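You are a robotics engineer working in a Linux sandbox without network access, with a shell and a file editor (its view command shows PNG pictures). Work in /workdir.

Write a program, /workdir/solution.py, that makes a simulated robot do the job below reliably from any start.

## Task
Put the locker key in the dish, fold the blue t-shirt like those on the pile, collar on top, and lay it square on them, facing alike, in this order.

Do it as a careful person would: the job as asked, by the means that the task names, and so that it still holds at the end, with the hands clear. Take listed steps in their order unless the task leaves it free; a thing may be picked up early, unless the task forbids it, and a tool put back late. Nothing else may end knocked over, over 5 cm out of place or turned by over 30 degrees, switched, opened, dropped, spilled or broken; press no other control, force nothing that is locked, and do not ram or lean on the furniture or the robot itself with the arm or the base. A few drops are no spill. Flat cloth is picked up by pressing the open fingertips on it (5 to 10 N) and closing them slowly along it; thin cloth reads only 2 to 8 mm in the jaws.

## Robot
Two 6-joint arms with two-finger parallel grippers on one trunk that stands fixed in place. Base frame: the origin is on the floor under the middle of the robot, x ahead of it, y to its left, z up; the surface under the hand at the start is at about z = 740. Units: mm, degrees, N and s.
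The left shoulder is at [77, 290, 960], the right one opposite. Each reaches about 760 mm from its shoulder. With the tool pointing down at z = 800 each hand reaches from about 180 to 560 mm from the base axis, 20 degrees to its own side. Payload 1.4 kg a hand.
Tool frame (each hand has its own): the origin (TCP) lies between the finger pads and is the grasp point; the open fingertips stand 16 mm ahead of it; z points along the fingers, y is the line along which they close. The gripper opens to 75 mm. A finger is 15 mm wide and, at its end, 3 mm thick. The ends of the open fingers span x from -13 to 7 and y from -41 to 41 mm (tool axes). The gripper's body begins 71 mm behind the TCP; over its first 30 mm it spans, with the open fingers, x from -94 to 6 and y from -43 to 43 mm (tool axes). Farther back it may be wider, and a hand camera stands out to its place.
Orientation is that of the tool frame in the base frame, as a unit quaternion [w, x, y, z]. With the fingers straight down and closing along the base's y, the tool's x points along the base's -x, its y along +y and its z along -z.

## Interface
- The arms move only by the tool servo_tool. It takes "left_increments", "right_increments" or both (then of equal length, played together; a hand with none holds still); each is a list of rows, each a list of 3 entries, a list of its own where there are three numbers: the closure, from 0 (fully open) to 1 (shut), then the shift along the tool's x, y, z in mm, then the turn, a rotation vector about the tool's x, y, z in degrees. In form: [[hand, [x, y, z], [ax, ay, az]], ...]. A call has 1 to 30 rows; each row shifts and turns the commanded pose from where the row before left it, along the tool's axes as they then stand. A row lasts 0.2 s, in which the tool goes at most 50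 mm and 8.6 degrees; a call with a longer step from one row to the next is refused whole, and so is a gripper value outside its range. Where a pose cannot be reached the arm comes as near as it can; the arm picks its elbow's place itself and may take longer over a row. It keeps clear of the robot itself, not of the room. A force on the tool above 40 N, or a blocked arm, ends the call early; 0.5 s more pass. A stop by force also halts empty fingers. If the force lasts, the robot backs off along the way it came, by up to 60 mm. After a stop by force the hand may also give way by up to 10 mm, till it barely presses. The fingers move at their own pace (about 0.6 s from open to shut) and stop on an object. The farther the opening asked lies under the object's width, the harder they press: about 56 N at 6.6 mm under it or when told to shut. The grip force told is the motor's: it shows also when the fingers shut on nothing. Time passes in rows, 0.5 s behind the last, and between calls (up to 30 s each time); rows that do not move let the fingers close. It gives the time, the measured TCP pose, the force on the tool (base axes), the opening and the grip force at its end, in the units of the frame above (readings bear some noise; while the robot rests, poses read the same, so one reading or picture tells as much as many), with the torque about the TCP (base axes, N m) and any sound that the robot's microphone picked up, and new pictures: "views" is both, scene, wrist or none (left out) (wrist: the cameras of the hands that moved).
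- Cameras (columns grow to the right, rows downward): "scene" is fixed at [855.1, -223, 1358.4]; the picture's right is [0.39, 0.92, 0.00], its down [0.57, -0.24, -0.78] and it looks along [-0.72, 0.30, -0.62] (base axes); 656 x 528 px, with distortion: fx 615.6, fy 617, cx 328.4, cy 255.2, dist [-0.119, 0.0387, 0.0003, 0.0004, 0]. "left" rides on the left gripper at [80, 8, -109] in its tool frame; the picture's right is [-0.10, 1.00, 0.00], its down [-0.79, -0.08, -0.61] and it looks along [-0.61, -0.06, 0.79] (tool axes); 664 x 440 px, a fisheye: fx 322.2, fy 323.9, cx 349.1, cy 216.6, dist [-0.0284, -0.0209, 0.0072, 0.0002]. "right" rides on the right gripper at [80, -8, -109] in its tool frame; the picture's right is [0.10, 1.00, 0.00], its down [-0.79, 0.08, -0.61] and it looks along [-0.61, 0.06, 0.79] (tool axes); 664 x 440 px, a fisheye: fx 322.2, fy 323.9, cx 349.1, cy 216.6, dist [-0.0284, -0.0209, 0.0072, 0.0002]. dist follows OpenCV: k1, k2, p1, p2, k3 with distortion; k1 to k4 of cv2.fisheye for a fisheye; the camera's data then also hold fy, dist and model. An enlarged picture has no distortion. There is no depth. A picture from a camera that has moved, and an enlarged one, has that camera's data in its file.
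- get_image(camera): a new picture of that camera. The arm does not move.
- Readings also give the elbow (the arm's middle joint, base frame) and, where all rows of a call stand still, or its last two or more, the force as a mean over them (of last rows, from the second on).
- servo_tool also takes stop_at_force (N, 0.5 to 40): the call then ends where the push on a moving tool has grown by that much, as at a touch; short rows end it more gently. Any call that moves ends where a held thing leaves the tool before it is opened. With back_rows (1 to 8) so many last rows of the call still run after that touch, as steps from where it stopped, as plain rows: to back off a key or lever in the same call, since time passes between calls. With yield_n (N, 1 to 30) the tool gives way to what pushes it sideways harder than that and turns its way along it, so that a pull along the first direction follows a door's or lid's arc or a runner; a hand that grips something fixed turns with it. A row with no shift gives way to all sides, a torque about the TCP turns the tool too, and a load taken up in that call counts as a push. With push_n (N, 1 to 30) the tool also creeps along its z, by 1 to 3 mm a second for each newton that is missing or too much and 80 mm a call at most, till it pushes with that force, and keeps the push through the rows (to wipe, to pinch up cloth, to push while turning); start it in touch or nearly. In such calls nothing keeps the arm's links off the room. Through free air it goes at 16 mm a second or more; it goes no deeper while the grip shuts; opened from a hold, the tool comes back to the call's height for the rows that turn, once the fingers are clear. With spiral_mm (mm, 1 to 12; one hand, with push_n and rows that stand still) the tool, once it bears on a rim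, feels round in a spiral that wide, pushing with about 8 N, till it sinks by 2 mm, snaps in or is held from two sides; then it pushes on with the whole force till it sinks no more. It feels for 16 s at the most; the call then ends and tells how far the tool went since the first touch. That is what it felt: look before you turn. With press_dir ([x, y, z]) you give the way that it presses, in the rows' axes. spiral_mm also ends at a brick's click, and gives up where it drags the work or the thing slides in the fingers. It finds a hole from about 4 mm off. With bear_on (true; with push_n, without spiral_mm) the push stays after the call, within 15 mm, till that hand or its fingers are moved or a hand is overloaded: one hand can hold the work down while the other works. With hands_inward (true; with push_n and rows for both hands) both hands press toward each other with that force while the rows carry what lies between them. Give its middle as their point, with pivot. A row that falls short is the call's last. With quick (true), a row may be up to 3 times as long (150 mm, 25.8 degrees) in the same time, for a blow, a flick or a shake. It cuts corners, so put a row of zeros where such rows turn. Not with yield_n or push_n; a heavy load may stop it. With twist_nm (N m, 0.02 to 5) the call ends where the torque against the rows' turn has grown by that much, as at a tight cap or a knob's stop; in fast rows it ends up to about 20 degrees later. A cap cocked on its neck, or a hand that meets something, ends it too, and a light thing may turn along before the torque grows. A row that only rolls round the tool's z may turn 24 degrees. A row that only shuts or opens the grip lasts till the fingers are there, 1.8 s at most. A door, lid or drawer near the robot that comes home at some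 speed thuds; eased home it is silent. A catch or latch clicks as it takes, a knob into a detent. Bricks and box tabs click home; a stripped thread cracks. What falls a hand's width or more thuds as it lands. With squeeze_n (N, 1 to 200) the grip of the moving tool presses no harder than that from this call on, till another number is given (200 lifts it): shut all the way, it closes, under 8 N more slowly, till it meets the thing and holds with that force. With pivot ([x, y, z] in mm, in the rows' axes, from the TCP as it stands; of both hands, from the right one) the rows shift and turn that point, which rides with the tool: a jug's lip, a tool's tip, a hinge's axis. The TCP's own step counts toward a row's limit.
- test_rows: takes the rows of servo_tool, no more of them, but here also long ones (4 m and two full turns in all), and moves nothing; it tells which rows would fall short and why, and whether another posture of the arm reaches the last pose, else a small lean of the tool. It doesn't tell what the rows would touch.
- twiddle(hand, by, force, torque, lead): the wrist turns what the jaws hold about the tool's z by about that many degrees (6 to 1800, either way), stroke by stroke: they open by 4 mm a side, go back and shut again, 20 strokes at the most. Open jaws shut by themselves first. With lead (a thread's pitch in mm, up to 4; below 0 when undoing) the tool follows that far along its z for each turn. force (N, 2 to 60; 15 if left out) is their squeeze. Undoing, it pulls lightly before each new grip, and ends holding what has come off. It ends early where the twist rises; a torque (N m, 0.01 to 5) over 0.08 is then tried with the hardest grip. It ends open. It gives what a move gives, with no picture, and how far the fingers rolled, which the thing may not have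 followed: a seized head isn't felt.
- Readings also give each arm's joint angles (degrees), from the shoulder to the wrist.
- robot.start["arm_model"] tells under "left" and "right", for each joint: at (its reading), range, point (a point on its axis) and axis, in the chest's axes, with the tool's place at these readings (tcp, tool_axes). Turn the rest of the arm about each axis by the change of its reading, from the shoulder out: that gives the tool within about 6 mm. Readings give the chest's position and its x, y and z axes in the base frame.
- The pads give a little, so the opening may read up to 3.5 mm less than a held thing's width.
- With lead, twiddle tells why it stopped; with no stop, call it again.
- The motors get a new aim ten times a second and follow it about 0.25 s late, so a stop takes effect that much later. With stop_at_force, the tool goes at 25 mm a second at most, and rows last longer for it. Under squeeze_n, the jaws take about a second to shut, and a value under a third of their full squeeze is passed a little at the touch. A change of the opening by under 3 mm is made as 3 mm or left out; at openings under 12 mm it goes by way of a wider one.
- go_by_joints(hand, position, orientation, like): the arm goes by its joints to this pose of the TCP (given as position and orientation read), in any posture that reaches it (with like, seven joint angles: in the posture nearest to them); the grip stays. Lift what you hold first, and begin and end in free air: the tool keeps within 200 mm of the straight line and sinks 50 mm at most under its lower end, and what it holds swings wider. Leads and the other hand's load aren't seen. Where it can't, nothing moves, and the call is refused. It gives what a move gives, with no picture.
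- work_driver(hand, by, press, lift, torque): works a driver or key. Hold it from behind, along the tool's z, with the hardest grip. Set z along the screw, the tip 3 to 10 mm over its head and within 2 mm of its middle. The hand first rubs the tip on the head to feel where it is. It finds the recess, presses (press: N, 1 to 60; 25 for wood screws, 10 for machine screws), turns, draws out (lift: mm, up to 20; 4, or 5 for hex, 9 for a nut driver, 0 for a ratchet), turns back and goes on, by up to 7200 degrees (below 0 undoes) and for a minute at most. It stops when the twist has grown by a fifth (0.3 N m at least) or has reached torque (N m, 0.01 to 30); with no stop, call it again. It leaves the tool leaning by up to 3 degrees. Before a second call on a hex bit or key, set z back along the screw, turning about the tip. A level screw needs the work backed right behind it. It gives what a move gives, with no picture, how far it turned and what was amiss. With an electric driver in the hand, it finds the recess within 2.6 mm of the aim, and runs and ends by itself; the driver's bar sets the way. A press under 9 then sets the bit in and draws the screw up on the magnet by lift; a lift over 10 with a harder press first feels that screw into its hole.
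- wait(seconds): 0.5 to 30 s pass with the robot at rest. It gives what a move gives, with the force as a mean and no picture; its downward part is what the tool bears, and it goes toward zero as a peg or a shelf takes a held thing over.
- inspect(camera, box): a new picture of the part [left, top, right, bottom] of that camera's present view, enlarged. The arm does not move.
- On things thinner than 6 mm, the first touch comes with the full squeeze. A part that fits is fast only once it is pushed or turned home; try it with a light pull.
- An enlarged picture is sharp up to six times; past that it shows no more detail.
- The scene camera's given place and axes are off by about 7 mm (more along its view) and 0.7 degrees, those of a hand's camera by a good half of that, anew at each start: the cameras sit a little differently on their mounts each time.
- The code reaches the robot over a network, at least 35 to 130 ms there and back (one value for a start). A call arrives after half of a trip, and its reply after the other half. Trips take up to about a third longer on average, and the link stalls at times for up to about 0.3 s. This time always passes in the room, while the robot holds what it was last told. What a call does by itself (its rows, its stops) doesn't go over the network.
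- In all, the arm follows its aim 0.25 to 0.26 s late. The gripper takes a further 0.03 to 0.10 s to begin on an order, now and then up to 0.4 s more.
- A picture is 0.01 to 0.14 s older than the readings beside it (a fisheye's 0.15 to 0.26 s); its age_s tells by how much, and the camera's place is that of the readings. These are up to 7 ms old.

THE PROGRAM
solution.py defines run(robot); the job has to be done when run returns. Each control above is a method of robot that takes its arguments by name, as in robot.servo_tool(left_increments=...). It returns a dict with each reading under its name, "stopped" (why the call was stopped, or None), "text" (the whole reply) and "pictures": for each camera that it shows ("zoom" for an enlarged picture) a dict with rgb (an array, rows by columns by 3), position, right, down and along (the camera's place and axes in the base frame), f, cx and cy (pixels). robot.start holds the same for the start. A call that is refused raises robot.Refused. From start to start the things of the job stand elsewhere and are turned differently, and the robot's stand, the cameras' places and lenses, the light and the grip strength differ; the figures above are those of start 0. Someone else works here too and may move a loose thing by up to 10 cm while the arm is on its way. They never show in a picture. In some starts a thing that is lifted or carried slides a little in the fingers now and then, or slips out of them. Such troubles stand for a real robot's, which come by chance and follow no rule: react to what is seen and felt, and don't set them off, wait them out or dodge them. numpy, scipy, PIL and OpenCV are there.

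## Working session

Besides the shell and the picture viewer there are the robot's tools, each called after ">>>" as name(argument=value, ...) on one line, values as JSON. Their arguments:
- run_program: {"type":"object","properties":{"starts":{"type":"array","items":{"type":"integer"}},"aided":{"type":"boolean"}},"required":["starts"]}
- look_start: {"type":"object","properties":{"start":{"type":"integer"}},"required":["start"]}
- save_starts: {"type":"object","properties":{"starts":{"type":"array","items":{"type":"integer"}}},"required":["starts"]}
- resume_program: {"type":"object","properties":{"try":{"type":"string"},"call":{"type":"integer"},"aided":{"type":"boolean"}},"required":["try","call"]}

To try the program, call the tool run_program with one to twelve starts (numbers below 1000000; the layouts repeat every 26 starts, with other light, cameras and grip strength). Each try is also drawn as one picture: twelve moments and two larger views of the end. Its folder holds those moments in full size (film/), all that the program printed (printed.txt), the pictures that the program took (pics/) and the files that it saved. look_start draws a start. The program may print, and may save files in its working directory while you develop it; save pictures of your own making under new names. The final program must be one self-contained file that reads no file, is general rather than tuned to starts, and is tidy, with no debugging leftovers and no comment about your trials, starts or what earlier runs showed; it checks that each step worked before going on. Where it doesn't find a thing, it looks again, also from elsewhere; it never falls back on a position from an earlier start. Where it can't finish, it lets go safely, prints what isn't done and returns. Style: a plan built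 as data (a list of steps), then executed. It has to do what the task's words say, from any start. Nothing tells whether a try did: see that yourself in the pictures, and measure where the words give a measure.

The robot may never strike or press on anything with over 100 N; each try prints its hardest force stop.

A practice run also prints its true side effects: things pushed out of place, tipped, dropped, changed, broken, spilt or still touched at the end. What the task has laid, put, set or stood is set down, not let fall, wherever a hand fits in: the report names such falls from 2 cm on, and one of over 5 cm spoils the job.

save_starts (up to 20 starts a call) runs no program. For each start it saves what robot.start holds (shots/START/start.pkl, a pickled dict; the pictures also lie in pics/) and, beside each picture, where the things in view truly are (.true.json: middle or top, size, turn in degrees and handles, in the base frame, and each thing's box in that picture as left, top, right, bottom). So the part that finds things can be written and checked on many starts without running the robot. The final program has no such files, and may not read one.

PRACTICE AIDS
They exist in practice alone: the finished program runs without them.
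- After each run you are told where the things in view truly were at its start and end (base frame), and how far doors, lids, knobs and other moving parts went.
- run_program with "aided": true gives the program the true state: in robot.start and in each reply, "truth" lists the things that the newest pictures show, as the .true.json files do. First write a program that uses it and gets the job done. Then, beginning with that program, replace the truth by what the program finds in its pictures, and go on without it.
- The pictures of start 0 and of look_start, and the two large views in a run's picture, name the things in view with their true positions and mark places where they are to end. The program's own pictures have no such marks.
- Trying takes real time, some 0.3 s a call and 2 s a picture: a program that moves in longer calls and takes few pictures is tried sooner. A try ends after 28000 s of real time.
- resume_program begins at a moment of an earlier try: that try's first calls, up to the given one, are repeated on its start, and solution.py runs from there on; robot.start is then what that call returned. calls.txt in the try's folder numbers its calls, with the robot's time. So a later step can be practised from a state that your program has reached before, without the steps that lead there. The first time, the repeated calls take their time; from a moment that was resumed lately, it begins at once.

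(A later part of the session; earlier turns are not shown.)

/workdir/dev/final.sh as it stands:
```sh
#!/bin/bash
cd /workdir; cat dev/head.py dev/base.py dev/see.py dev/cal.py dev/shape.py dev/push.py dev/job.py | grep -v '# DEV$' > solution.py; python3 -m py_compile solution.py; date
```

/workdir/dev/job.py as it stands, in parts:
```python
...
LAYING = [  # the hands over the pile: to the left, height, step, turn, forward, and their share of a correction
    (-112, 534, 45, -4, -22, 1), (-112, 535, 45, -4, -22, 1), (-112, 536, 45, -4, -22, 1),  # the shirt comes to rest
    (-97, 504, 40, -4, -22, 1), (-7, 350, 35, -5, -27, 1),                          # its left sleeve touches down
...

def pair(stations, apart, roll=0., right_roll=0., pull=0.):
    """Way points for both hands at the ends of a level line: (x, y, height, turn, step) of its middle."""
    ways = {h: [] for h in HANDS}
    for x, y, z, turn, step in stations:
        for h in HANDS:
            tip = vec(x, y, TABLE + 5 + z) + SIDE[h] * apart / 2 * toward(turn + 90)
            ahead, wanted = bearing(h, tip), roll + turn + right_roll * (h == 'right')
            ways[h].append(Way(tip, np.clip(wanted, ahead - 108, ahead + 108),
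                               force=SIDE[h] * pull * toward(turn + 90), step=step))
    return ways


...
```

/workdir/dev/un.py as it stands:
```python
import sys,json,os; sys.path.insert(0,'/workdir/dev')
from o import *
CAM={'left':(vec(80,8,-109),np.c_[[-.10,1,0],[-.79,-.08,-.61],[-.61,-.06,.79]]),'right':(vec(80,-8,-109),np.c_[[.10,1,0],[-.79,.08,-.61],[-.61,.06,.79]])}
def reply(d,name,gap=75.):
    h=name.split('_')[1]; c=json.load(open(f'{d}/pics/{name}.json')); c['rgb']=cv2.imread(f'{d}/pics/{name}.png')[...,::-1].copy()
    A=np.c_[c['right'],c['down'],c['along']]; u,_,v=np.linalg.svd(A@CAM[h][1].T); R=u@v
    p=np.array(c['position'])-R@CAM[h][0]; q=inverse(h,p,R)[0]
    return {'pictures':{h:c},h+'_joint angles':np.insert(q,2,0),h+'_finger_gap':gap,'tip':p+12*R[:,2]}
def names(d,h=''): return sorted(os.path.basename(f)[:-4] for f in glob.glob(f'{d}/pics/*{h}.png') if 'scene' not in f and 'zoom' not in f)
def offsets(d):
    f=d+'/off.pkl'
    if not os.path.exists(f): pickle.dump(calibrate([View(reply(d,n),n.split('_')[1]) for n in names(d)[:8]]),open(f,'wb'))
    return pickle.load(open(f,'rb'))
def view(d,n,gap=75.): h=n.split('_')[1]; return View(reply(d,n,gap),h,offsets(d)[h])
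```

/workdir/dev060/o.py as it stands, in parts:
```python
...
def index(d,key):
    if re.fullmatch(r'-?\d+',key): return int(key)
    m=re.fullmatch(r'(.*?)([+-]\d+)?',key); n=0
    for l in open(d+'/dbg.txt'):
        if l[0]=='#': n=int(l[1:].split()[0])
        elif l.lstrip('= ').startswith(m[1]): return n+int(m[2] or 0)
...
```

```bash
cd /workdir; python3 - <<'E'
s=open('dev/job.py').read()
old=s[s.index("    (-112, 534"):s.index("\n\n\ndef pair")]
new='''    (-108, 534, 45, -4, -22, 1), (-108, 535, 45, -4, -22, 1), (-108, 536, 45, -4, -22, 1),  # the shirt comes to rest
    (-93, 504, 40, -4, -22, 1), (-3, 350, 35, -5, -27, 1),                          # its left sleeve touches down
    (32, 312, 25, -6, 13, 1), (224, 287, 35, -3, 5, 1),                             # its left side is drawn smooth
    (199, 267, 35, -2.5, 0, .8), (-5, 180, 30, 0, -7, .4), (-124, 14, 30, 3.2, -13, 0)]     # its chest is laid on that'''
open('dev/job.py','w').write(s.replace(old,new))
E
bash dev/final.sh; awk 'length>120' solution.py; grep -n "dbg\|DEV\|truth\|open(" solution.py; wc -l solution.py; cp solution.py final_064.py; rm -rf dev064; mkdir dev064; cp dev/{head,base,see,cal,shape,push,job}.py dev064/; sed -n 1,420p solution.py
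```

```text
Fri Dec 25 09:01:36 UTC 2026
1323 solution.py
"""Puts the locker key in the dish, folds the t-shirt and lays it square on the pile.

The shirt is spread by its hem, doubled at the waist, and then laid to and fro on the pile so that both of its sides
go under. The dish and the pile are slid to where the work needs them, and are put back at the end.
Lengths are in mm, angles in degrees and forces in N.
"""
import contextlib
import functools
import itertools
import re
from collections import namedtuple

import cv2
import numpy as np
from scipy.spatial.transform import Rotation as Rot

HANDS = ('left', 'right')
SIDE = {'left': 1, 'right': -1}
TABLE = 740.
X, Y, Z = np.eye(3)
DOWN = np.diag([-1., 1, -1])


# ---------------------------------------------------------------- geometry
def vec(*a):
    return np.array(a, float)


def norm(v):
    return np.linalg.norm(v)


def unit(v):
    return np.asarray(v, float) / (norm(v) + 1e-12)


def toward(deg):
    return vec(np.cos(np.radians(deg)), np.sin(np.radians(deg)), 0)


def heading(v):
    return np.degrees(np.arctan2(v[1], v[0]))


def wrap(deg, period=360.):
    return (deg + period / 2) % period - period / 2


def level(p, height=0.):
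    """The point that lies so high over the table below p."""
    return vec(p[0], p[1], TABLE + height)


def rot(axis, deg):
    return Rot.from_rotvec(unit(axis) * np.radians(deg)).as_matrix()


def turn_between(R0, R1):
    return np.degrees(Rot.from_matrix(R0.T @ R1).as_rotvec())


def slerp(R0, R1, t):
    return R0 @ Rot.from_rotvec(np.radians(turn_between(R0, R1)) * t).as_matrix()


# ---------------------------------------------------------------- the arms' kinematics
LOW, HIGH = vec(-148, -88, 2, -85, 5, -116), vec(173, 118, 175, 85, 175, 116)
STIFFNESS = vec(78, 78, 78, 35, 13, 13)      # N m per radian
FRICTION = vec(.3, .45, .45, .8, .35, .3)    # degrees that a joint trails its command, at least
LEAD = vec(2, 2, 2, 3, 3, 3)                 # degrees by which a command may run ahead to make up for a lag
TIP = 12.                                    # cloth is held this far ahead of the TCP


def inverse(hand, p, R):
    """Joint angles for (arrays of) tool poses, and how far they are from the arm's limits."""
    def dot(a, b):
        return (a * b).sum(-1)
    s, x, z = SIDE[hand], R[..., 0], R[..., 2]
    w = p - 166.3 * z - 44 * x - vec(60, 300 * s, 960)
    az = np.arctan2(w[..., 1], w[..., 0])
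    e = np.stack([np.cos(az), np.sin(az), 0 * az], -1)
    n = np.cross(Z, e)
    u = z - dot(z, n)[..., None] * n
    u = u / (np.linalg.norm(u, axis=-1, keepdims=True) + 1e-9)
    w = w - 74 * u
    r, up, upper, fore = dot(w, e) - 20, w[..., 2], 264., 252.24
    d = np.clip(np.hypot(r, up), 30, upper + fore - 1e-6)
    a = np.arctan2(up, r) + np.arccos((upper ** 2 + d * d - fore ** 2) / (2 * upper * d))
    b = np.degrees(a - np.arccos(np.clip((d * d - upper ** 2 - fore ** 2) / (2 * upper * fore), -1, 1))) - 13.76
    x0 = np.cross(n, u)
    q = np.stack([-s * np.degrees(az), 90 - np.degrees(a), np.degrees(a) - b,
                  wrap(b - np.degrees(np.arctan2(u[..., 2], dot(u, e)))),
                  90 + s * np.degrees(np.arcsin(np.clip(dot(z, n), -1, 1))),
                  -s * np.degrees(np.arctan2(dot(x, np.cross(z, x0)), dot(x, x0)))], -1)
    return q, np.minimum(np.minimum(q - LOW, HIGH - q).min(-1), (upper + fore - np.hypot(r, up)) / 2)


def forward(hand, q):
    """The tool's place and axes, and a point and the axis of each joint."""
    s = SIDE[hand]
    points = [(60, 920), (80, 960), (80, 1224), (325, 1284), (325, 1210), (325, 1174)]
    R, t, axes = np.eye(3), np.zeros(3), []
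    for (x, z), axis, deg in zip(points, (-s * Z, Y, Y, Y, s * X, s * Z), q - vec(0, 0, 90, 90, 90, 0)):
        p, step = vec(x, 300 * s, z), rot(axis, deg)
        axes.append((R @ p + t, R @ axis))
        R, t = R @ step, t + R @ (p - step @ p)
    return R @ vec(281, 300 * s, 1043.7) + t, R @ DOWN, axes


def jacobian(hand, q, at):
    return np.array([np.r_[np.cross(axis, at - p) / 1000, axis] for p, axis in forward(hand, q)[2]]).T


def bearing(hand, p):
    """The heading of a point as seen from the arm's base."""
    return heading(p - vec(60, 300 * SIDE[hand], 0))


def tool_pose(tip, roll, lean):
    """The hand is turned by roll about the vertical; then its fingers lean the way of, and by, lean."""
    R = Rot.from_rotvec(np.radians(np.cross(lean, Z))).as_matrix() @ rot(Z, roll) @ DOWN
    return tip - TIP * R[..., 2], R


def reaching(hand, tip, roll, lean, way=None, spare=5.):
    """The lean nearest to the wanted one, along the given heading, at which the arm gets there."""
    more = np.arange(-40, 136, 2.)
    leans = lean + more[:, None] * toward(bearing(hand, tip) if way is None else way)
    room = inverse(hand, *tool_pose(tip, roll, leans))[1]
    good = room >= min(spare, room.max() - .3)
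    return leans[good][np.argmin(abs(more[good]))]


def can_reach(hand, tip, roll, lean, spare=1.):
    return inverse(hand, *tool_pose(tip, roll, lean))[1] >= spare


def pressing(hand, p, R, force):
    """The command that makes the soft arm, held at this pose, exert that force with its fingertips."""
    q = inverse(hand, p, R)[0]
    return forward(hand, q + np.degrees(force @ jacobian(hand, q, p + 16 * R[:, 2])[:3] / STIFFNESS))[:2]


# ---------------------------------------------------------------- moving
Way = namedtuple('Way', 'tip roll grip lean force step', defaults=(None, None, np.zeros(3), np.zeros(3), 47.))


class Trouble(Exception):
    """A step did not come out as it should."""


def joints(reply, hand):
    return np.delete(np.array(reply[hand + '_joint angles'], float), 2)


def increments(start, goals):
    """The rows that lead from a pose through a list of (place, axes, closure)."""
    return [[float(np.clip(grip, 0, 1)), (R0.T @ (p - p0)).tolist(), turn_between(R0, R).tolist()]
            for (p0, R0, *_), (p, R, grip) in zip([start] + goals, goals)]


class Arms:
    """Moves the fingertips through way points; keeps the commanded poses and the last readings."""

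    def __init__(self, robot):
        self.robot, self.now = robot, robot.start
        self.offsets = {h: np.zeros(6) for h in HANDS}
        self.command = {h: self.pose(h) for h in HANDS}
        self.way = {h: Way(p + TIP * R[:, 2], 0., 0.) for h, (p, R) in self.command.items()}
        self.trailing = {h: joints(self.now, h) for h in HANDS}     # where friction alone would leave the joints
        self.adrift = set()

    def pose(self, hand):
        return np.array(self.now[hand + '_position']), \
            Rot.from_quat(np.roll(self.now[hand + '_orientation'], -1)).as_matrix()

    def tip(self, hand):
        p, R = forward(hand, joints(self.now, hand) + self.offsets[hand])[:2]
        return p + TIP * R[:, 2]

    def gap(self, hand):
        return self.now[hand + '_finger_gap']

    def aim(self, hand, p, R):
        """The command that brings the hand truly to this pose."""
        return forward(hand, inverse(hand, p, R)[0] - self.offsets[hand])[:2]

    def route(self, ways):
        """The poses, one a row, by which the hands go through their way points in step, and the last way points."""
        paths, here = {h: [] for h in ways}, {h: self.way[h] for h in ways}
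        for i in range(max(map(len, ways.values()))):
            goal, n = {}, 1
            for h in ways:
                w, a = ways[h][min(i, len(ways[h]) - 1)], here[h]
                roll = a.roll if w.roll is None else w.roll
                goal[h] = b = Way(w.tip, roll, a.grip if w.grip is None else w.grip,
                                  reaching(h, w.tip, roll, w.lean), w.force)
                swing = norm(turn_between(tool_pose(a.tip, a.roll, a.lean)[1], tool_pose(b.tip, b.roll, b.lean)[1]))
                n = max(n, int(np.ceil(max(norm(b.tip - a.tip) / w.step, swing / 7.8))))
            for h in ways:
                for t in np.arange(1, n + 1) / n:
                    tip, roll, grip, lean, force = (a + (b - a) * t for a, b in zip(here[h][:5], goal[h][:5]))
                    if not can_reach(h, tip, roll, lean, 3):
                        lean = reaching(h, tip, roll, lean, spare=3.5)
                    paths[h].append((*pressing(h, *tool_pose(tip, roll, lean), force), grip))
            here = goal
        return paths, here

    def clear(self, **ways):
        """Whether the arms can go through these way points without meeting their limits or the robot."""
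        if not all(can_reach(h, w.tip, w.roll, reaching(h, w.tip, w.roll, w.lean)) for h in ways for w in ways[h]):
            return False
        call = {}
        for h, path in self.route(ways)[0].items():
            some = path[::-1 - len(path) // 14][::-1]
            call[h + '_increments'] = increments(self.command[h], [(*self.aim(h, p, R), 0.) for p, R, _ in some])
        text = self.robot.test_rows(**call)['text']
        return 'would fall short' not in text

    def cut_up(self, goals):
        """Adds goals wherever the step from one to the next is too long for a row."""
        rows, last = [], self.command
        for goal in goals:
            n = 1 + int(max(max(norm(p - last[h][0]) / 49.5, norm(turn_between(last[h][1], R)) / 8.5)
                            for h, (p, R, _) in goal.items()))
            rows += [{h: (last[h][0] + (p - last[h][0]) * k / n, slerp(last[h][1], R, k / n), grip)
                      for h, (p, R, grip) in goal.items()} for k in range(1, n + 1)]
            last = goal
        return rows

    def play(self, paths, views='none', jolts=0):
        """Plays lists of (place, axes, closure), one entry a row, and goes on after so many stops by force."""
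        goals = [{h: (*self.aim(h, p, R), grip) for h, (p, R, grip) in zip(paths, row)} for row in zip(*paths.values())]
        shortfalls = 0
        while goals:
            goals = self.cut_up(goals)
            call = {h + '_increments': increments(self.command[h], [g[h] for g in goals[:30]]) for h in paths}
            self.now = self.robot.servo_tool(**call, views=views if len(goals) <= 30 else 'none')
            early = re.search(r'(?:out of reach.*?|stopped in )row (\d+)', self.now['text'])
            count, stopped = int(early[1]) if early else 30, self.now['stopped']
            done, goals = goals[:count], goals[count:]
            for h in paths:
                self.command[h] = done[-1][h][:2]
                for goal in done:
                    q = inverse(h, *goal[h][:2])[0]
                    self.trailing[h] = np.clip(self.trailing[h], q - FRICTION, q + FRICTION)
            if early or stopped:
                self.adrift.update(paths)
                shortfalls += 1
            if stopped or shortfalls > 3:
                for h in paths:
                    self.take_up(h)
                if 'force' not in str(stopped) or shortfalls > jolts:
                    raise Trouble('the arm stopped: %s' % (stopped or 'out of reach'))
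                goals = done[-1:] + goals

    def take_up(self, hand):
        """Goes on from where the hand is read to be."""
        self.command[hand], self.trailing[hand] = self.pose(hand), joints(self.now, hand)
        p, R = forward(hand, inverse(hand, *self.command[hand])[0] + self.offsets[hand])[:2]
        lean = np.degrees(np.arccos(np.clip(-R[2, 2], -1, 1))) * unit(R[:, 2] * vec(1, 1, 0))
        ahead = bearing(hand, p)
        roll = ahead + wrap(heading((tool_pose(p, 0, lean)[1].T @ R)[:, 0] * vec(1, -1, 0)) - ahead)
        self.way[hand] = Way(p + TIP * R[:, 2], roll, 1. if self.gap(hand) < 9 else 1 - self.gap(hand) / 75, lean)

    def resync(self):
        """After a stop the commanded pose is known only roughly; a move by the joints makes it exact again."""
        for h in sorted(self.adrift):
            p, R = self.command[h]
            try:
                self.now = self.robot.go_by_joints(hand=h, position=p.tolist(), like=self.now[h + '_joint angles'],
                                                   orientation=np.roll(Rot.from_matrix(R).as_quat(), 1).tolist())
            except self.robot.Refused:
                continue
            self.adrift.discard(h)

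    def move(self, left=None, right=None, rest=0, settle=False, **options):
        """Both hands go through their way points in step; then they stand for some rows."""
        paths, last = self.route({h: w if isinstance(w, list) else [w] for h, w in zip(HANDS, (left, right)) if w})
        if settle:      # the joints come home from one side, so that their play is always taken up alike
            for h, path in paths.items():
                before = forward(h, inverse(h, *path[-1][:2])[0] - vec(.6, 0, 0, 3, 3, 5))[:2]
                path += [(*before, path[-1][2])] * 2 + path[-1:]
        self.play({h: p + p[-1:] * rest for h, p in paths.items()}, **options)
        self.way.update(last)

    def squeeze(self, hand, grip):
        """Opens or shuts the fingers where the hand stands."""
        self.now = self.robot.servo_tool(**{hand + '_increments': [[grip, [0, 0, 0], [0, 0, 0]]] * 2})
        self.way[hand] = self.way[hand]._replace(grip=grip)
        if self.now['stopped']:
            self.adrift.add(hand)
            self.take_up(hand)

    def creep(self, hand, *ways):
        """Goes to close way points, one a call, and makes up for what the joints are seen to lag."""
        for w in ways:
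            w = w._replace(lean=reaching(hand, w.tip, w.roll, w.lean))
            goal, read = inverse(hand, *tool_pose(w.tip, w.roll, w.lean))[0], joints(self.now, hand)
            lead = self.trailing[hand] - read + FRICTION * np.clip((goal - self.offsets[hand] - read) / .2, -1, 1)
            (p0, R0), (p, R) = self.command[hand], forward(hand, goal + np.clip(lead, -LEAD, LEAD))[:2]
            p0, R0 = forward(hand, inverse(hand, p0, R0)[0] + self.offsets[hand])[:2]
            self.play({hand: [(p0 + (p - p0) * t, slerp(R0, R, t), w.grip) for t in (.5, 1, 1)]})
            self.way[hand] = w

    def shove(self, hand, ways, forces):
        """Takes one hand through close way points, exerting the given force at each."""
        poses = [tool_pose(w.tip, w.roll, reaching(hand, w.tip, w.roll, w.lean)) for w in ways]
        self.play({hand: [(*pressing(hand, *pose, f), ways[0].grip) for pose, f in zip(poses, forces)]})
        self.way[hand] = ways[-1]._replace(lean=reaching(hand, *ways[-1][:2], ways[-1].lean))

    def pinch(self, left=None, right=None, force=6., **options):
        """Presses the open fingertips on the cloth at these way points and shuts them slowly."""
        ways, paths = {h: w for h, w in (('left', left), ('right', right)) if w}, {}
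        for h, w in ways.items():
            a = self.way[h]
            (p0, R0), grip = tool_pose(a.tip, a.roll, a.lean), a.grip
            p, R = tool_pose(w.tip + 4 * Z, w.roll, w.lean)
            q, S = pressing(h, p, R, -force * Z)
            paths[h] = [(p0 + (p + 12 * Z - p0) * t, slerp(R0, R, t), grip) for t in (1 / 3, 2 / 3, 1)] \
                + [(p + (q - p) * t, slerp(R, S, t), grip) for t in (0, .5, 1)] \
                + [(q + 1.2 * Z * (k % 2 == 0), S, min(1, grip + (1 - grip) * k / 5)) for k in range(7)]
        self.play(paths, **options)
        self.way.update({h: w._replace(grip=1.) for h, w in ways.items()})


def upright(hand, spot, roll, grip=None):
    """A way point at which both fingertips stand level, with as little lean as the reach allows."""
    side = roll if abs(wrap(bearing(hand, spot) - roll)) < 90 else roll + 180
    return Way(spot, roll, grip, reaching(hand, spot, roll, np.zeros(3), side))


def sighting(hand, target, roll, distance=330.):
    """A way point from which the camera sees the target clear of the fingers."""
    lean = np.zeros(3)
    for _ in range(8):
        tip = target - tool_pose(target, roll, lean)[1] @ (vec(80, 0, -109 - TIP) + distance * vec(-.21, 0, .98))
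        lean = (lean + reaching(hand, tip, roll, np.zeros(3), spare=7.)) / 2
    return Way(tip, roll, 0., lean)


def raised(way, height, **changes):
    return way._replace(tip=way.tip + height * Z, **changes)


def downward(*forces):
    return [-f * Z for f in forces]


# ---------------------------------------------------------------- pictures
FINGERS = np.array([[250, 160], [284, 160], [292, 315], [420, 315], [414, 156], [450, 156],    # in the hand's picture
                    [590, 320], [530, 440], [170, 440], [120, 320]])


class View:
    """A hand camera's picture, placed by the arm's joint angles and their offsets."""

    def __init__(self, reply, hand, offsets=np.zeros(6)):
        c = reply['pictures'][hand]
        self.hand, self.rgb, self.read_at = hand, c['rgb'], np.array(c['position'], float)
        self.read_axes = np.c_[c['right'], c['down'], c['along']]
        self.lens = np.array([[c['f'], 0, c['cx']], [0, c['fy'], c['cy']], [0, 0, 1.]]), np.array(c['dist'], float)
        self.jacobian = jacobian(hand, joints(reply, hand), self.read_at)
        self.free = np.ones(self.rgb.shape[:2], 'u1')
        cv2.fillPoly(self.free, [FINGERS], 0)
        shut = int(1.15 * (75 - reply[hand + '_finger_gap']))
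        if shut > 3:
            cv2.rectangle(self.free, (250, 156), (292 + shut, 440), 0, -1)
            cv2.rectangle(self.free, (414 - shut, 156), (450, 440), 0, -1)
        self.place(offsets)

    def place(self, offsets):
        d = self.jacobian @ np.radians(offsets)
        self.at, self.axes = self.read_at + 1000 * d[:3], Rot.from_rotvec(d[3:]).as_matrix() @ self.read_axes

    def pixels(self, points):
        (K, k), d = self.lens, (points - self.at) @ self.axes
        r = np.hypot(d[..., 0], d[..., 1]) + 1e-9
        a = np.arctan2(r, d[..., 2])
        s = a * np.polyval(np.r_[k[::-1], 1], a * a) / r
        return np.where(a < 1.05, K[0, 0] * d[..., 0] * s + K[0, 2], -9).astype('f4'), \
            (K[1, 1] * d[..., 1] * s + K[1, 2]).astype('f4')

    def rays(self, pixels):
        n = cv2.fisheye.undistortPoints(np.asarray(pixels, float).reshape(-1, 1, 2), *self.lens)[:, 0]
        n = np.c_[n, np.ones(len(n))]
        return n / np.linalg.norm(n, axis=1, keepdims=True)

    def ground(self, pixels, z=TABLE):
        d = self.rays(pixels) @ self.axes.T
        return self.at + d * ((z - self.at[2]) / d[:, 2])[:, None]

    def sample(self, image, points):
        return cv2.remap(image, *self.pixels(points), cv2.INTER_LINEAR)

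    @functools.cache
    def colours(self):
        """The picture's colours as fractions of the table's."""
        rgb = cv2.GaussianBlur(self.rgb, (0, 0), .8).astype('f4') + 2
        grey = rgb.mean(2)
        return rgb / np.median(rgb[(grey > .85 * np.percentile(grey[self.free > 0], 93)) & (self.free > 0)], 0)

    def cloth(self):
        c = self.colours()
        return (c[..., 2] > 1.25 * c[..., 0]) & (c.mean(2) < .7) | self.stripe()

    def stripe(self):
        r, g, b = np.moveaxis(self.colours(), 2, 0)
        return (r - b > .14) & (r > 1.2 * b) & (g - b > .2 * (r - b))

    def dark(self):
        c = self.colours()
        return (c[..., 2] < 1.25 * c[..., 0]) & (c.max(2) < .45)


def grid(box, pitch, z):
    """Points at height z over (x0, x1, y0, y1), laid out as a picture with the far left corner first."""
    x, y = np.meshgrid(np.arange(box[1], box[0], -pitch), np.arange(box[3], box[2], -pitch), indexing='ij')
    return np.dstack([x, y, np.full(x.shape, z)])
```

>>> run_program(starts=[1376,1377,1378,1379,1380,1381,1382,1383,1384,1385,1386,1387])

```text
start 1376: the program ran to its end; ended at 403 s after 150 calls; force stops 0; side effects: none; picture: runs/064_start1376/film.png
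truly, at the start (base frame, mm): locker key middle [328.0, -306.0, 748.0], turned 100.0 degrees; dish top [479.0, 326.0, 744.0], turned -75.0 degrees; blue t-shirt middle [467.0, -84.0, 755.0], its own corners (two of the hem, then the upper outer ends) [[648.0, 204.0, 742.0], [287.0, 176.0, 742.0], [372.0, -88.0, 741.0], [561.0, -69.0, 741.0]], the middle of its top edge [453.0, -171.0, 772.0], 39% lying open; dish middle [479.0, 326.0, 752.0], turned -75.0 degrees
truly, at the end (base frame, mm): locker key middle [476.0, 327.0, 752.0], turned 161.0 degrees; dish top [480.0, 331.0, 744.0], turned -75.0 degrees; blue t-shirt middle [511.0, -532.0, 792.0], its own corners (two of the hem, then the upper outer ends) [[652.0, -546.0, 781.0], [622.0, -609.0, 781.0], [561.0, -502.0, 793.0], [548.0, -577.0, 780.0]], the middle of its top edge [690.0, -546.0, 781.0], 28% lying open
Done.

start 1377: the program ran to its end; ended at 364 s after 134 calls; force stops 0; side effects: none; picture: runs/064_start1377/film.png
truly, at the start (base frame, mm): locker key middle [364.0, -252.0, 748.0], turned 86.0 degrees; dish top [462.0, 310.0, 744.0], turned -61.0 degrees; blue t-shirt middle [517.0, -84.0, 755.0], its own corners (two of the hem, then the upper outer ends) [[698.0, 204.0, 742.0], [337.0, 176.0, 742.0], [422.0, -88.0, 741.0], [611.0, -69.0, 741.0]], the middle of its top edge [503.0, -171.0, 772.0], 39% lying open; dish middle [462.0, 310.0, 752.0], turned -61.0 degrees
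truly, at the end (base frame, mm): locker key middle [464.0, 318.0, 752.0], turned 138.0 degrees; dish top [462.0, 316.0, 744.0], turned -60.0 degrees; blue t-shirt middle [490.0, -551.0, 791.0], its own corners (two of the hem, then the upper outer ends) [[630.0, -581.0, 781.0], [582.0, -660.0, 781.0], [527.0, -526.0, 789.0], [532.0, -606.0, 780.0]], the middle of its top edge [663.0, -605.0, 781.0], 29% lying open
Done.

start 1378: the program ran to its end; ended at 362 s after 136 calls; force stops 0; side effects: none; picture: runs/064_start1378/film.png
truly, at the start (base frame, mm): locker key middle [303.0, -184.0, 748.0], turned 86.0 degrees; dish top [340.0, 257.0, 744.0], turned -86.0 degrees; blue t-shirt middle [467.0, -84.0, 755.0], its own corners (two of the hem, then the upper outer ends) [[648.0, 204.0, 742.0], [287.0, 176.0, 742.0], [372.0, -88.0, 741.0], [561.0, -69.0, 741.0]], the middle of its top edge [453.0, -171.0, 772.0], 39% lying open; dish middle [340.0, 257.0, 752.0], turned -86.0 degrees
truly, at the end (base frame, mm): locker key middle [333.0, 249.0, 752.0], turned 152.0 degrees; dish top [340.0, 256.0, 744.0], turned -86.0 degrees; blue t-shirt middle [463.0, -549.0, 791.0], its own corners (two of the hem, then the upper outer ends) [[610.0, -499.0, 781.0], [583.0, -575.0, 781.0], [496.0, -489.0, 791.0], [523.0, -574.0, 780.0]], the middle of its top edge [648.0, -542.0, 781.0], 29% lying open
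Done.

start 1379: the program ran to its end; ended at 381 s after 138 calls; force stops 0; side effects: none; picture: runs/064_start1379/film.png
truly, at the start (base frame, mm): locker key middle [396.0, -120.0, 748.0], turned 91.0 degrees; dish top [476.0, 432.0, 744.0], turned -119.0 degrees; blue t-shirt middle [567.0, 16.0, 755.0], its own corners (two of the hem, then the upper outer ends) [[748.0, 304.0, 742.0], [387.0, 276.0, 742.0], [472.0, 12.0, 741.0], [661.0, 31.0, 741.0]], the middle of its top edge [553.0, -71.0, 772.0], 39% lying open; dish middle [476.0, 432.0, 752.0], turned -119.0 degrees; folded blue t-shirt middle [557.0, -435.0, 769.0], turned -92.0 degrees; folded blue t-shirt middle [574.0, -445.0, 749.0], turned -94.0 degrees
truly, at the end (base frame, mm): locker key middle [465.0, 434.0, 752.0], turned 159.0 degrees; dish top [472.0, 437.0, 744.0], turned -120.0 degrees; blue t-shirt middle [531.0, -432.0, 790.0], its own corners (two of the hem, then the upper outer ends) [[674.0, -395.0, 781.0], [646.0, -517.0, 781.0], [563.0, -399.0, 787.0], [611.0, -476.0, 780.0]], the middle of its top edge [717.0, -440.0, 781.0], 30% lying open
Done.

start 1380: the program ran to its end; ended at 375 s after 140 calls; force stops 0; side effects: none; picture: runs/064_start1380/film.png
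truly, at the start (base frame, mm): locker key middle [317.0, -45.0, 748.0], turned 85.0 degrees; dish top [401.0, 455.0, 744.0], turned -107.0 degrees; blue t-shirt middle [467.0, 66.0, 755.0], its own corners (two of the hem, then the upper outer ends) [[648.0, 354.0, 742.0], [287.0, 326.0, 742.0], [372.0, 62.0, 741.0], [561.0, 81.0, 741.0]], the middle of its top edge [453.0, -21.0, 772.0], 39% lying open; dish middle [401.0, 455.0, 752.0], turned -107.0 degrees; folded blue t-shirt middle [475.0, -369.0, 769.0], turned -88.0 degrees
truly, at the end (base frame, mm): locker key middle [402.0, 460.0, 752.0], turned 169.0 degrees; dish top [400.0, 463.0, 744.0], turned -108.0 degrees; blue t-shirt middle [468.0, -357.0, 792.0], its own corners (two of the hem, then the upper outer ends) [[619.0, -303.0, 781.0], [594.0, -421.0, 781.0], [527.0, -319.0, 786.0], [524.0, -375.0, 780.0]], the middle of its top edge [641.0, -355.0, 781.0], 29% lying open
Done.

start 1381: the program ran to its end; ended at 390 s after 145 calls; force stops 1, the hardest at 40 N; side effects: none; picture: runs/064_start1381/film.png
truly, at the start (base frame, mm): locker key middle [339.0, -194.0, 748.0], turned 101.0 degrees; dish top [479.0, 390.0, 744.0], turned -88.0 degrees; blue t-shirt middle [467.0, 16.0, 755.0], its own corners (two of the hem, then the upper outer ends) [[648.0, 304.0, 742.0], [287.0, 276.0, 742.0], [372.0, 12.0, 741.0], [561.0, 31.0, 741.0]], the middle of its top edge [453.0, -71.0, 772.0], 39% lying open; dish middle [479.0, 390.0, 752.0], turned -88.0 degrees; folded blue t-shirt middle [542.0, -453.0, 769.0], turned -78.0 degrees; folded blue t-shirt middle [558.0, -452.0, 749.0], turned -80.0 degrees
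truly, at the end (base frame, mm): locker key middle [474.0, 401.0, 752.0], turned 175.0 degrees; dish top [480.0, 402.0, 744.0], turned -90.0 degrees; blue t-shirt middle [506.0, -450.0, 793.0], its own corners (two of the hem, then the upper outer ends) [[609.0, -431.0, 786.0], [626.0, -474.0, 786.0], [574.0, -404.0, 790.0], [589.0, -485.0, 780.0]], the middle of its top edge [696.0, -428.0, 781.0], 29% lying open
Could not put the key in the dish: the arm stopped: stopped in row 3 (left hand): the force on the tool passed its limit at 40 N (the readings are from after the stop); the commanded pose is now the measured one.
Done.

start 1382: the program ran to its end; ended at 357 s after 137 calls; force stops 0; side effects: none; picture: runs/064_start1382/film.png
truly, at the start (base frame, mm): locker key middle [389.0, -299.0, 748.0], turned 89.0 degrees; dish top [459.0, 266.0, 744.0], turned -112.0 degrees; blue t-shirt middle [517.0, -84.0, 755.0], its own corners (two of the hem, then the upper outer ends) [[698.0, 204.0, 742.0], [337.0, 176.0, 742.0], [422.0, -88.0, 741.0], [611.0, -69.0, 741.0]], the middle of its top edge [503.0, -171.0, 772.0], 39% lying open; dish middle [459.0, 266.0, 752.0], turned -112.0 degrees; folded blue t-shirt middle [548.0, -534.0, 769.0], turned -84.0 degrees; folded blue t-shirt middle [564.0, -535.0, 749.0], turned -87.0 degrees
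truly, at the end (base frame, mm): locker key middle [457.0, 267.0, 752.0], turned 138.0 degrees; dish top [460.0, 269.0, 744.0], turned -111.0 degrees; blue t-shirt middle [545.0, -542.0, 792.0], its own corners (two of the hem, then the upper outer ends) [[698.0, -477.0, 781.0], [651.0, -603.0, 790.0], [582.0, -509.0, 785.0], [627.0, -574.0, 780.0]], the middle of its top edge [689.0, -540.0, 781.0], 28% lying open
Done.

start 1383: the program ran to its end; ended at 403 s after 149 calls; force stops 0; side effects: none; picture: runs/064_start1383/film.png
truly, at the start (base frame, mm): locker key middle [374.0, -308.0, 748.0], turned 45.0 degrees; dish top [470.0, 252.0, 744.0], turned -90.0 degrees; blue t-shirt middle [517.0, -84.0, 755.0], its own corners (two of the hem, then the upper outer ends) [[698.0, 204.0, 742.0], [337.0, 176.0, 742.0], [422.0, -88.0, 741.0], [611.0, -69.0, 741.0]], the middle of its top edge [503.0, -171.0, 772.0], 39% lying open; dish middle [470.0, 252.0, 752.0], turned -90.0 degrees; folded blue t-shirt middle [537.0, -522.0, 769.0], turned -89.0 degrees; folded blue t-shirt middle [555.0, -529.0, 749.0], turned -92.0 degrees
truly, at the end (base frame, mm): locker key middle [472.0, 266.0, 752.0], turned 141.0 degrees; dish top [474.0, 261.0, 744.0], turned -89.0 degrees; blue t-shirt middle [517.0, -504.0, 791.0], its own corners (two of the hem, then the upper outer ends) [[666.0, -497.0, 781.0], [637.0, -584.0, 781.0], [563.0, -461.0, 790.0], [559.0, -542.0, 780.0]], the middle of its top edge [684.0, -516.0, 781.0], 27% lying open
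Done.

start 1384: the program ran to its end; ended at 389 s after 143 calls; force stops 0; side effects: none; picture: runs/064_start1384/film.png
truly, at the start (base frame, mm): locker key middle [361.0, -160.0, 748.0], turned 70.0 degrees; dish top [474.0, 393.0, 744.0], turned -54.0 degrees; blue t-shirt middle [517.0, 16.0, 755.0], its own corners (two of the hem, then the upper outer ends) [[698.0, 304.0, 742.0], [337.0, 276.0, 742.0], [422.0, 12.0, 741.0], [611.0, 31.0, 741.0]], the middle of its top edge [503.0, -71.0, 772.0], 39% lying open; dish middle [474.0, 393.0, 752.0], turned -54.0 degrees
truly, at the end (base frame, mm): locker key middle [474.0, 411.0, 752.0], turned 160.0 degrees; dish top [470.0, 406.0, 744.0], turned -54.0 degrees; blue t-shirt middle [589.0, -400.0, 790.0], its own corners (two of the hem, then the upper outer ends) [[727.0, -365.0, 781.0], [702.0, -445.0, 781.0], [634.0, -369.0, 784.0], [613.0, -445.0, 780.0]], the middle of its top edge [777.0, -394.0, 781.0], 30% lying open
Done.

start 1385: the program ran to its end; ended at 493 s after 210 calls; force stops 1, the hardest at 40 N; side effects: none; picture: runs/064_start1385/film.png
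truly, at the start (base frame, mm): locker key middle [302.0, -99.0, 748.0], turned 104.0 degrees; dish top [357.0, 350.0, 744.0], turned -92.0 degrees; blue t-shirt middle [467.0, 16.0, 755.0], its own corners (two of the hem, then the upper outer ends) [[648.0, 304.0, 742.0], [287.0, 276.0, 742.0], [372.0, 12.0, 741.0], [561.0, 31.0, 741.0]], the middle of its top edge [453.0, -71.0, 772.0], 39% lying open; dish middle [357.0, 350.0, 752.0], turned -92.0 degrees; folded blue t-shirt middle [491.0, -405.0, 769.0], turned -86.0 degrees
truly, at the end (base frame, mm): locker key middle [354.0, 363.0, 752.0], turned 172.0 degrees; dish top [357.0, 362.0, 744.0], turned -95.0 degrees; blue t-shirt middle [486.0, -388.0, 792.0], its own corners (two of the hem, then the upper outer ends) [[615.0, -314.0, 781.0], [619.0, -423.0, 781.0], [519.0, -344.0, 784.0], [546.0, -400.0, 780.0]], the middle of its top edge [654.0, -365.0, 781.0], 29% lying open
Done.

start 1386: the program ran to its end; ended at 393 s after 151 calls; force stops 0; side effects: none; picture: runs/064_start1386/film.png
truly, at the start (base frame, mm): locker key middle [373.0, -114.0, 748.0], turned 94.0 degrees; dish top [476.0, 399.0, 744.0], turned -116.0 degrees; blue t-shirt middle [517.0, 16.0, 755.0], its own corners (two of the hem, then the upper outer ends) [[698.0, 304.0, 742.0], [337.0, 276.0, 742.0], [422.0, 12.0, 741.0], [611.0, 31.0, 741.0]], the middle of its top edge [503.0, -71.0, 772.0], 39% lying open; dish middle [476.0, 399.0, 752.0], turned -116.0 degrees
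truly, at the end (base frame, mm): locker key middle [473.0, 412.0, 752.0], turned 161.0 degrees; dish top [478.0, 411.0, 744.0], turned -117.0 degrees; blue t-shirt middle [534.0, -413.0, 792.0], its own corners (two of the hem, then the upper outer ends) [[669.0, -404.0, 781.0], [633.0, -473.0, 788.0], [573.0, -367.0, 791.0], [590.0, -462.0, 780.0]], the middle of its top edge [697.0, -431.0, 781.0], 27% lying open
Done.

start 1387: the program ran to its end; ended at 407 s after 156 calls; force stops 0; side effects: none; picture: runs/064_start1387/film.png
truly, at the start (base frame, mm): locker key middle [435.0, -188.0, 748.0], turned 86.0 degrees; dish top [456.0, 374.0, 744.0], turned -128.0 degrees; blue t-shirt middle [567.0, 16.0, 755.0], its own corners (two of the hem, then the upper outer ends) [[748.0, 304.0, 742.0], [387.0, 276.0, 742.0], [472.0, 12.0, 741.0], [661.0, 31.0, 741.0]], the middle of its top edge [553.0, -71.0, 772.0], 39% lying open; dish middle [456.0, 374.0, 752.0], turned -128.0 degrees; folded blue t-shirt middle [566.0, -418.0, 769.0], turned -80.0 degrees; folded blue t-shirt middle [582.0, -414.0, 749.0], turned -83.0 degrees
truly, at the end (base frame, mm): locker key middle [460.0, 386.0, 752.0], turned 154.0 degrees; dish top [456.0, 386.0, 744.0], turned -129.0 degrees; blue t-shirt middle [531.0, -426.0, 790.0], its own corners (two of the hem, then the upper outer ends) [[678.0, -339.0, 781.0], [657.0, -457.0, 781.0], [557.0, -374.0, 784.0], [587.0, -447.0, 780.0]], the middle of its top edge [715.0, -415.0, 781.0], 30% lying open
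Done.
```

```bash
cd /workdir; python3 dev/judge.py 064
```

```text
1376 pile [-239 -159  170  200] laid [-176 -159  218  154] at56 [-187 -154  190  145] stripe [ 5. -1.] -6.9
1377 pile [-239 -145  163  200] laid [-175 -149  185  159] at56 [-186 -147  158  148] stripe [6. 3.] -7.0
1378 pile [-239 -142  169  200] laid [-177 -143  202  158] at56 [-188 -141  175  147] stripe [10. -7.] -3.8
1379 pile [-239 -145  178  200] laid [-174 -147  189  160] at56 [-185 -145  161  148] stripe [10.  9.] -3.4
1380 pile [-239 -142  168  200] laid [-176 -149  191  160] at56 [-187 -148  164  148] stripe [ 6. -9.] -6.7
1381 pile [-239 -143  170  200] laid [-176 -143  206  159] at56 [-187 -140  177  148] stripe [16.  3.] -3.7
1382 pile [-239 -146  172  200] laid [-177 -154  205  151] at56 [-189 -151  177  140] stripe [13. -3.] -2.8
1383 pile [-239 -146  168  200] laid [-178 -145  187  162] at56 [-189 -142  159  151] stripe [5. 1.] -1.9
1384 pile [-239 -144  169  200] laid [-185 -147  178  167] at56 [-196 -143  151  157] stripe [-9.  5.] 4.4
1385 pile [-239 -142  169  200] laid [-180 -155  216  167] at56 [-191 -152  187  155] stripe [  7. -12.] -1.6
1386 pile [-239 -143  168  200] laid [-176 -143  194  158] at56 [-187 -140  167  147] stripe [11.  2.] -7.5
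1387 pile [-239 -140  166  200] laid [-176 -199  185  160] at56 [-187 -199  158  149] stripe [ -2. -10.] -0.2
```

View /workdir/view/s.png

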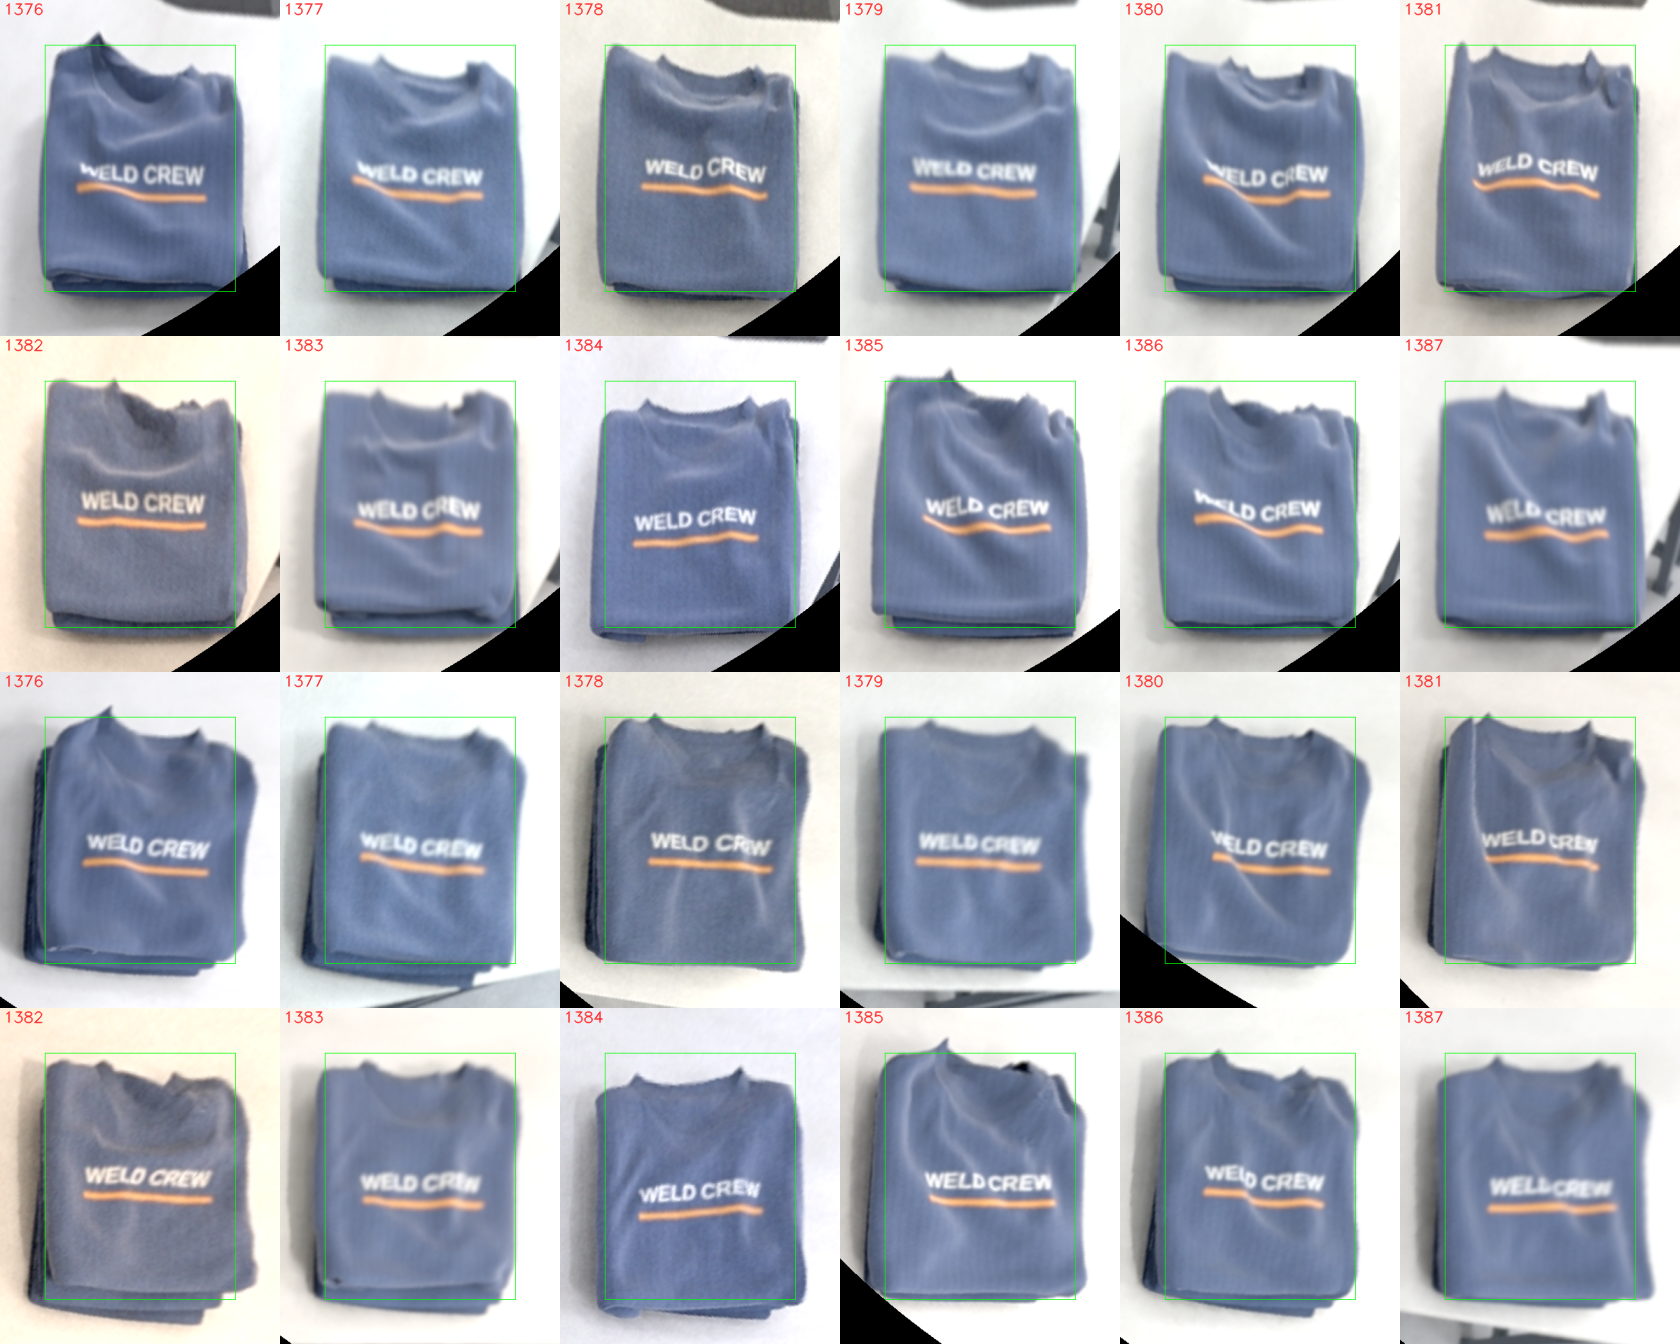

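```bash
cd /workdir; cat runs/064_start1381/printed.txt; head -30 runs/064_start1381/calls.txt | tr '\n' ';'; echo; ls runs/064_start1381/pics | head -40 | tr '\n' ' '; echo; cat runs/064_start1385/printed.txt; cat runs/064_start1385/calls.txt | awk '{print $1":"$2":"substr($4,1,2)}' | tr '\n' ' '; echo; ls runs/064_start1385/pics | grep png | tr '\n' ' '; cat /tmp/mm.py
```

```text
Could not put the key in the dish: the arm stopped: stopped in row 3 (left hand): the force on the tool passed its limit at 40 N (the readings are from after the stop); the commanded pose is now the measured one.
Done.
1 4.6 s servo_tool;2 8.7 s servo_tool;3 14.2 s servo_tool;4 17.2 s servo_tool;5 22.4 s servo_tool;6 23.6 s servo_tool;7 24.8 s servo_tool;8 26.4 s servo_tool;9 27.2 s servo_tool;10 31.0 s servo_tool;11 32.8 s servo_tool;12 33.6 s go_by_joints;13 38.8 s servo_tool;14 40.0 s servo_tool;15 41.2 s servo_tool;16 42.4 s servo_tool;17 43.4 s servo_tool;18 46.8 s servo_tool;19 48.6 s servo_tool;20 50.5 s servo_tool;21 51.7 s servo_tool;22 52.9 s servo_tool;23 54.5 s servo_tool;24 56.5 s servo_tool;25 58.4 s servo_tool;26 59.6 s servo_tool;27 61.2 s servo_tool;28 62.8 s servo_tool;29 63.8 s servo_tool;30 66.0 s servo_tool;
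000_left.json 000_left.png 000_right.json 000_right.png 000_scene.json 000_scene.png 001_left.json 001_left.png 001_right.json 001_right.png 002_left.json 002_left.png 002_right.json 002_right.png 004_left.json 004_left.png 004_right.json 004_right.png 006_left.json 006_left.png 006_right.json 006_right.png 007_left.json 007_left.png 015_left.json 015_left.png 015_right.json 015_right.png 017_left.json 017_left.png 025_left.json 025_left.png 031_left.json 031_left.png 039_left.json 039_left.png 041_right.json 041_right.png 049_left.json 049_left.png 
Done.
1:4.8:se 2:8.8:se 3:14.3:se 4:17.2:se 5:22.0:se 6:23.2:se 7:24.4:se 8:25.6:se 9:26.6:se 10:29.2:se 11:31.0:se 12:32.9:se 13:34.0:se 14:35.3:se 15:36.9:se 16:38.9:se 17:40.8:se 18:42.1:se 19:44.0:se 20:45.1:se 21:46.2:se 22:48.4:se 23:51.2:se 24:54.6:se 25:56.1:se 26:56.2:te 27:58.8:se 28:62.0:se 29:65.2:se 30:67.0:se 31:69.9:se 32:73.0:se 33:78.1:se 34:84.7:se 35:85.7:se 36:89.2:se 37:95.9:se 38:99.8:se 39:103.9:se 40:108.4:se 41:109.6:se 42:113.8:se 43:117.9:se 44:123.3:se 45:124.6:se 46:129.2:se 47:134.7:se 48:135.1:te 49:140.3:se 50:143.5:se 51:146.5:se 52:151.2:se 53:156.1:se 54:162.3:se 55:166.0:se 56:169.8:se 57:175.4:se 58:180.3:se 59:184.7:se 60:185.0:te 61:185.1:te 62:187.1:se 63:190.4:se 64:191.8:se 65:195.0:se 66:199.3:se 67:202.2:se 68:208.8:se 69:210.0:se 70:211.0:se 71:215.7:se 72:217.1:se 73:223.7:se 74:225.1:se 75:229.8:se 76:233.9:se 77:238.1:se 78:240.0:se 79:241.9:se 80:242.2:te 81:248.9:se 82:253.9:se 83:255.7:se 84:256.9:se 85:258.1:se 86:259.2:se 87:260.4:se 88:261.6:se 89:262.8:se 90:264.0:se 91:265.2:se 92:267.0:se 93:273.6:se 94:277.6:se 95:278.0:te 96:283.4:se 97:285.5:se 98:286.7:se 99:287.9:se 100:289.1:se 101:290.4:se 102:291.6:se 103:292.8:se 104:294.6:se 105:300.2:se 106:300.5:te 107:306.4:se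 108:308.2:se 109:309.4:se 110:310.6:se 111:311.8:se 112:312.9:se 113:314.1:se 114:315.4:se 115:316.6:se 116:317.8:se 117:319.0:se 118:320.2:se 119:322.2:se 120:327.6:se 121:328.0:te 122:332.6:se 123:334.7:se 124:335.9:se 125:337.1:se 126:338.1:se 127:339.9:se 128:344.5:se 129:345.3:go 130:345.6:te 131:350.5:se 132:352.3:se 133:353.5:se 134:354.6:se 135:355.9:se 136:357.1:se 137:358.3:se 138:359.5:se 139:360.7:se 140:361.9:se 141:363.1:se 142:364.3:se 143:365.5:se 144:367.3:se 145:371.5:se 146:371.8:te 147:378.2:se 148:380.0:se 149:381.2:se 150:382.4:se 151:383.6:se 152:384.8:se 153:386.0:se 154:387.2:se 155:388.4:se 156:389.6:se 157:391.6:se 158:397.6:se 159:397.9:te 160:404.1:se 161:405.9:se 162:407.1:se 163:408.3:se 164:409.5:se 165:410.7:se 166:412.7:se 167:418.7:se 168:419.0:te 169:423.7:se 170:425.5:se 171:426.7:se 172:427.9:se 173:429.1:se 174:430.3:se 175:431.5:se 176:432.7:se 177:433.9:se 178:435.1:se 179:436.3:se 180:437.5:se 181:438.7:se 182:440.5:se 183:444.9:se 184:449.4:se 185:453.0:se 186:454.9:se 187:456.1:se 188:457.9:se 189:459.5:se 190:460.5:se 191:462.7:se 192:464.8:se 193:466.0:se 194:467.0:se 195:468.6:se 196:469.6:se 197:471.8:se 198:473.9:se 199:475.1:se 200:476.1:se 201:477.7:se 202:478.7:se 203:480.9:se 204:483.1:se 205:484.5:se 206:485.5:se 207:487.1:se 208:488.1:se 209:490.3:se 210:493.1:se 
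000_left.png 000_right.png 000_scene.png 001_left.png 001_right.png 002_left.png 002_right.png 004_left.png 004_right.png 006_left.png 006_right.png 007_left.png 015_left.png 021_left.png 029_left.png 031_right.png 039_left.png 051_right.png 057_right.png 063_right.png 064_left.png 064_right.png 074_right.png 076_right.png 078_left.png 080_left.png 080_right.png 081_left.png 081_right.png 095_left.png 103_right.png 105_right.png 106_right.png 123_right.png 135_right.png 151_right.png 160_right.png 179_right.png 193_right.png 203_right.png 220_right.png 223_left.png 229_left.png 235_left.png 242_left.png 248_left.png import sys,cv2,numpy as np
d=sys.argv[1]; ims=[]
for n in sys.argv[3:]:
    im=cv2.imread(f'{d}/pics/{n}.png'); im=cv2.resize(im,(498,330),interpolation=cv2.INTER_AREA); cv2.putText(im,n,(3,14),0,.5,(40,40,255),1); ims.append(im)
c=int(sys.argv[2])
while len(ims)%c: ims.append(ims[0]*0)
cv2.imwrite('/workdir/view/s.png',np.vstack([np.hstack(ims[i:i+c]) for i in range(0,len(ims),c)]))
```

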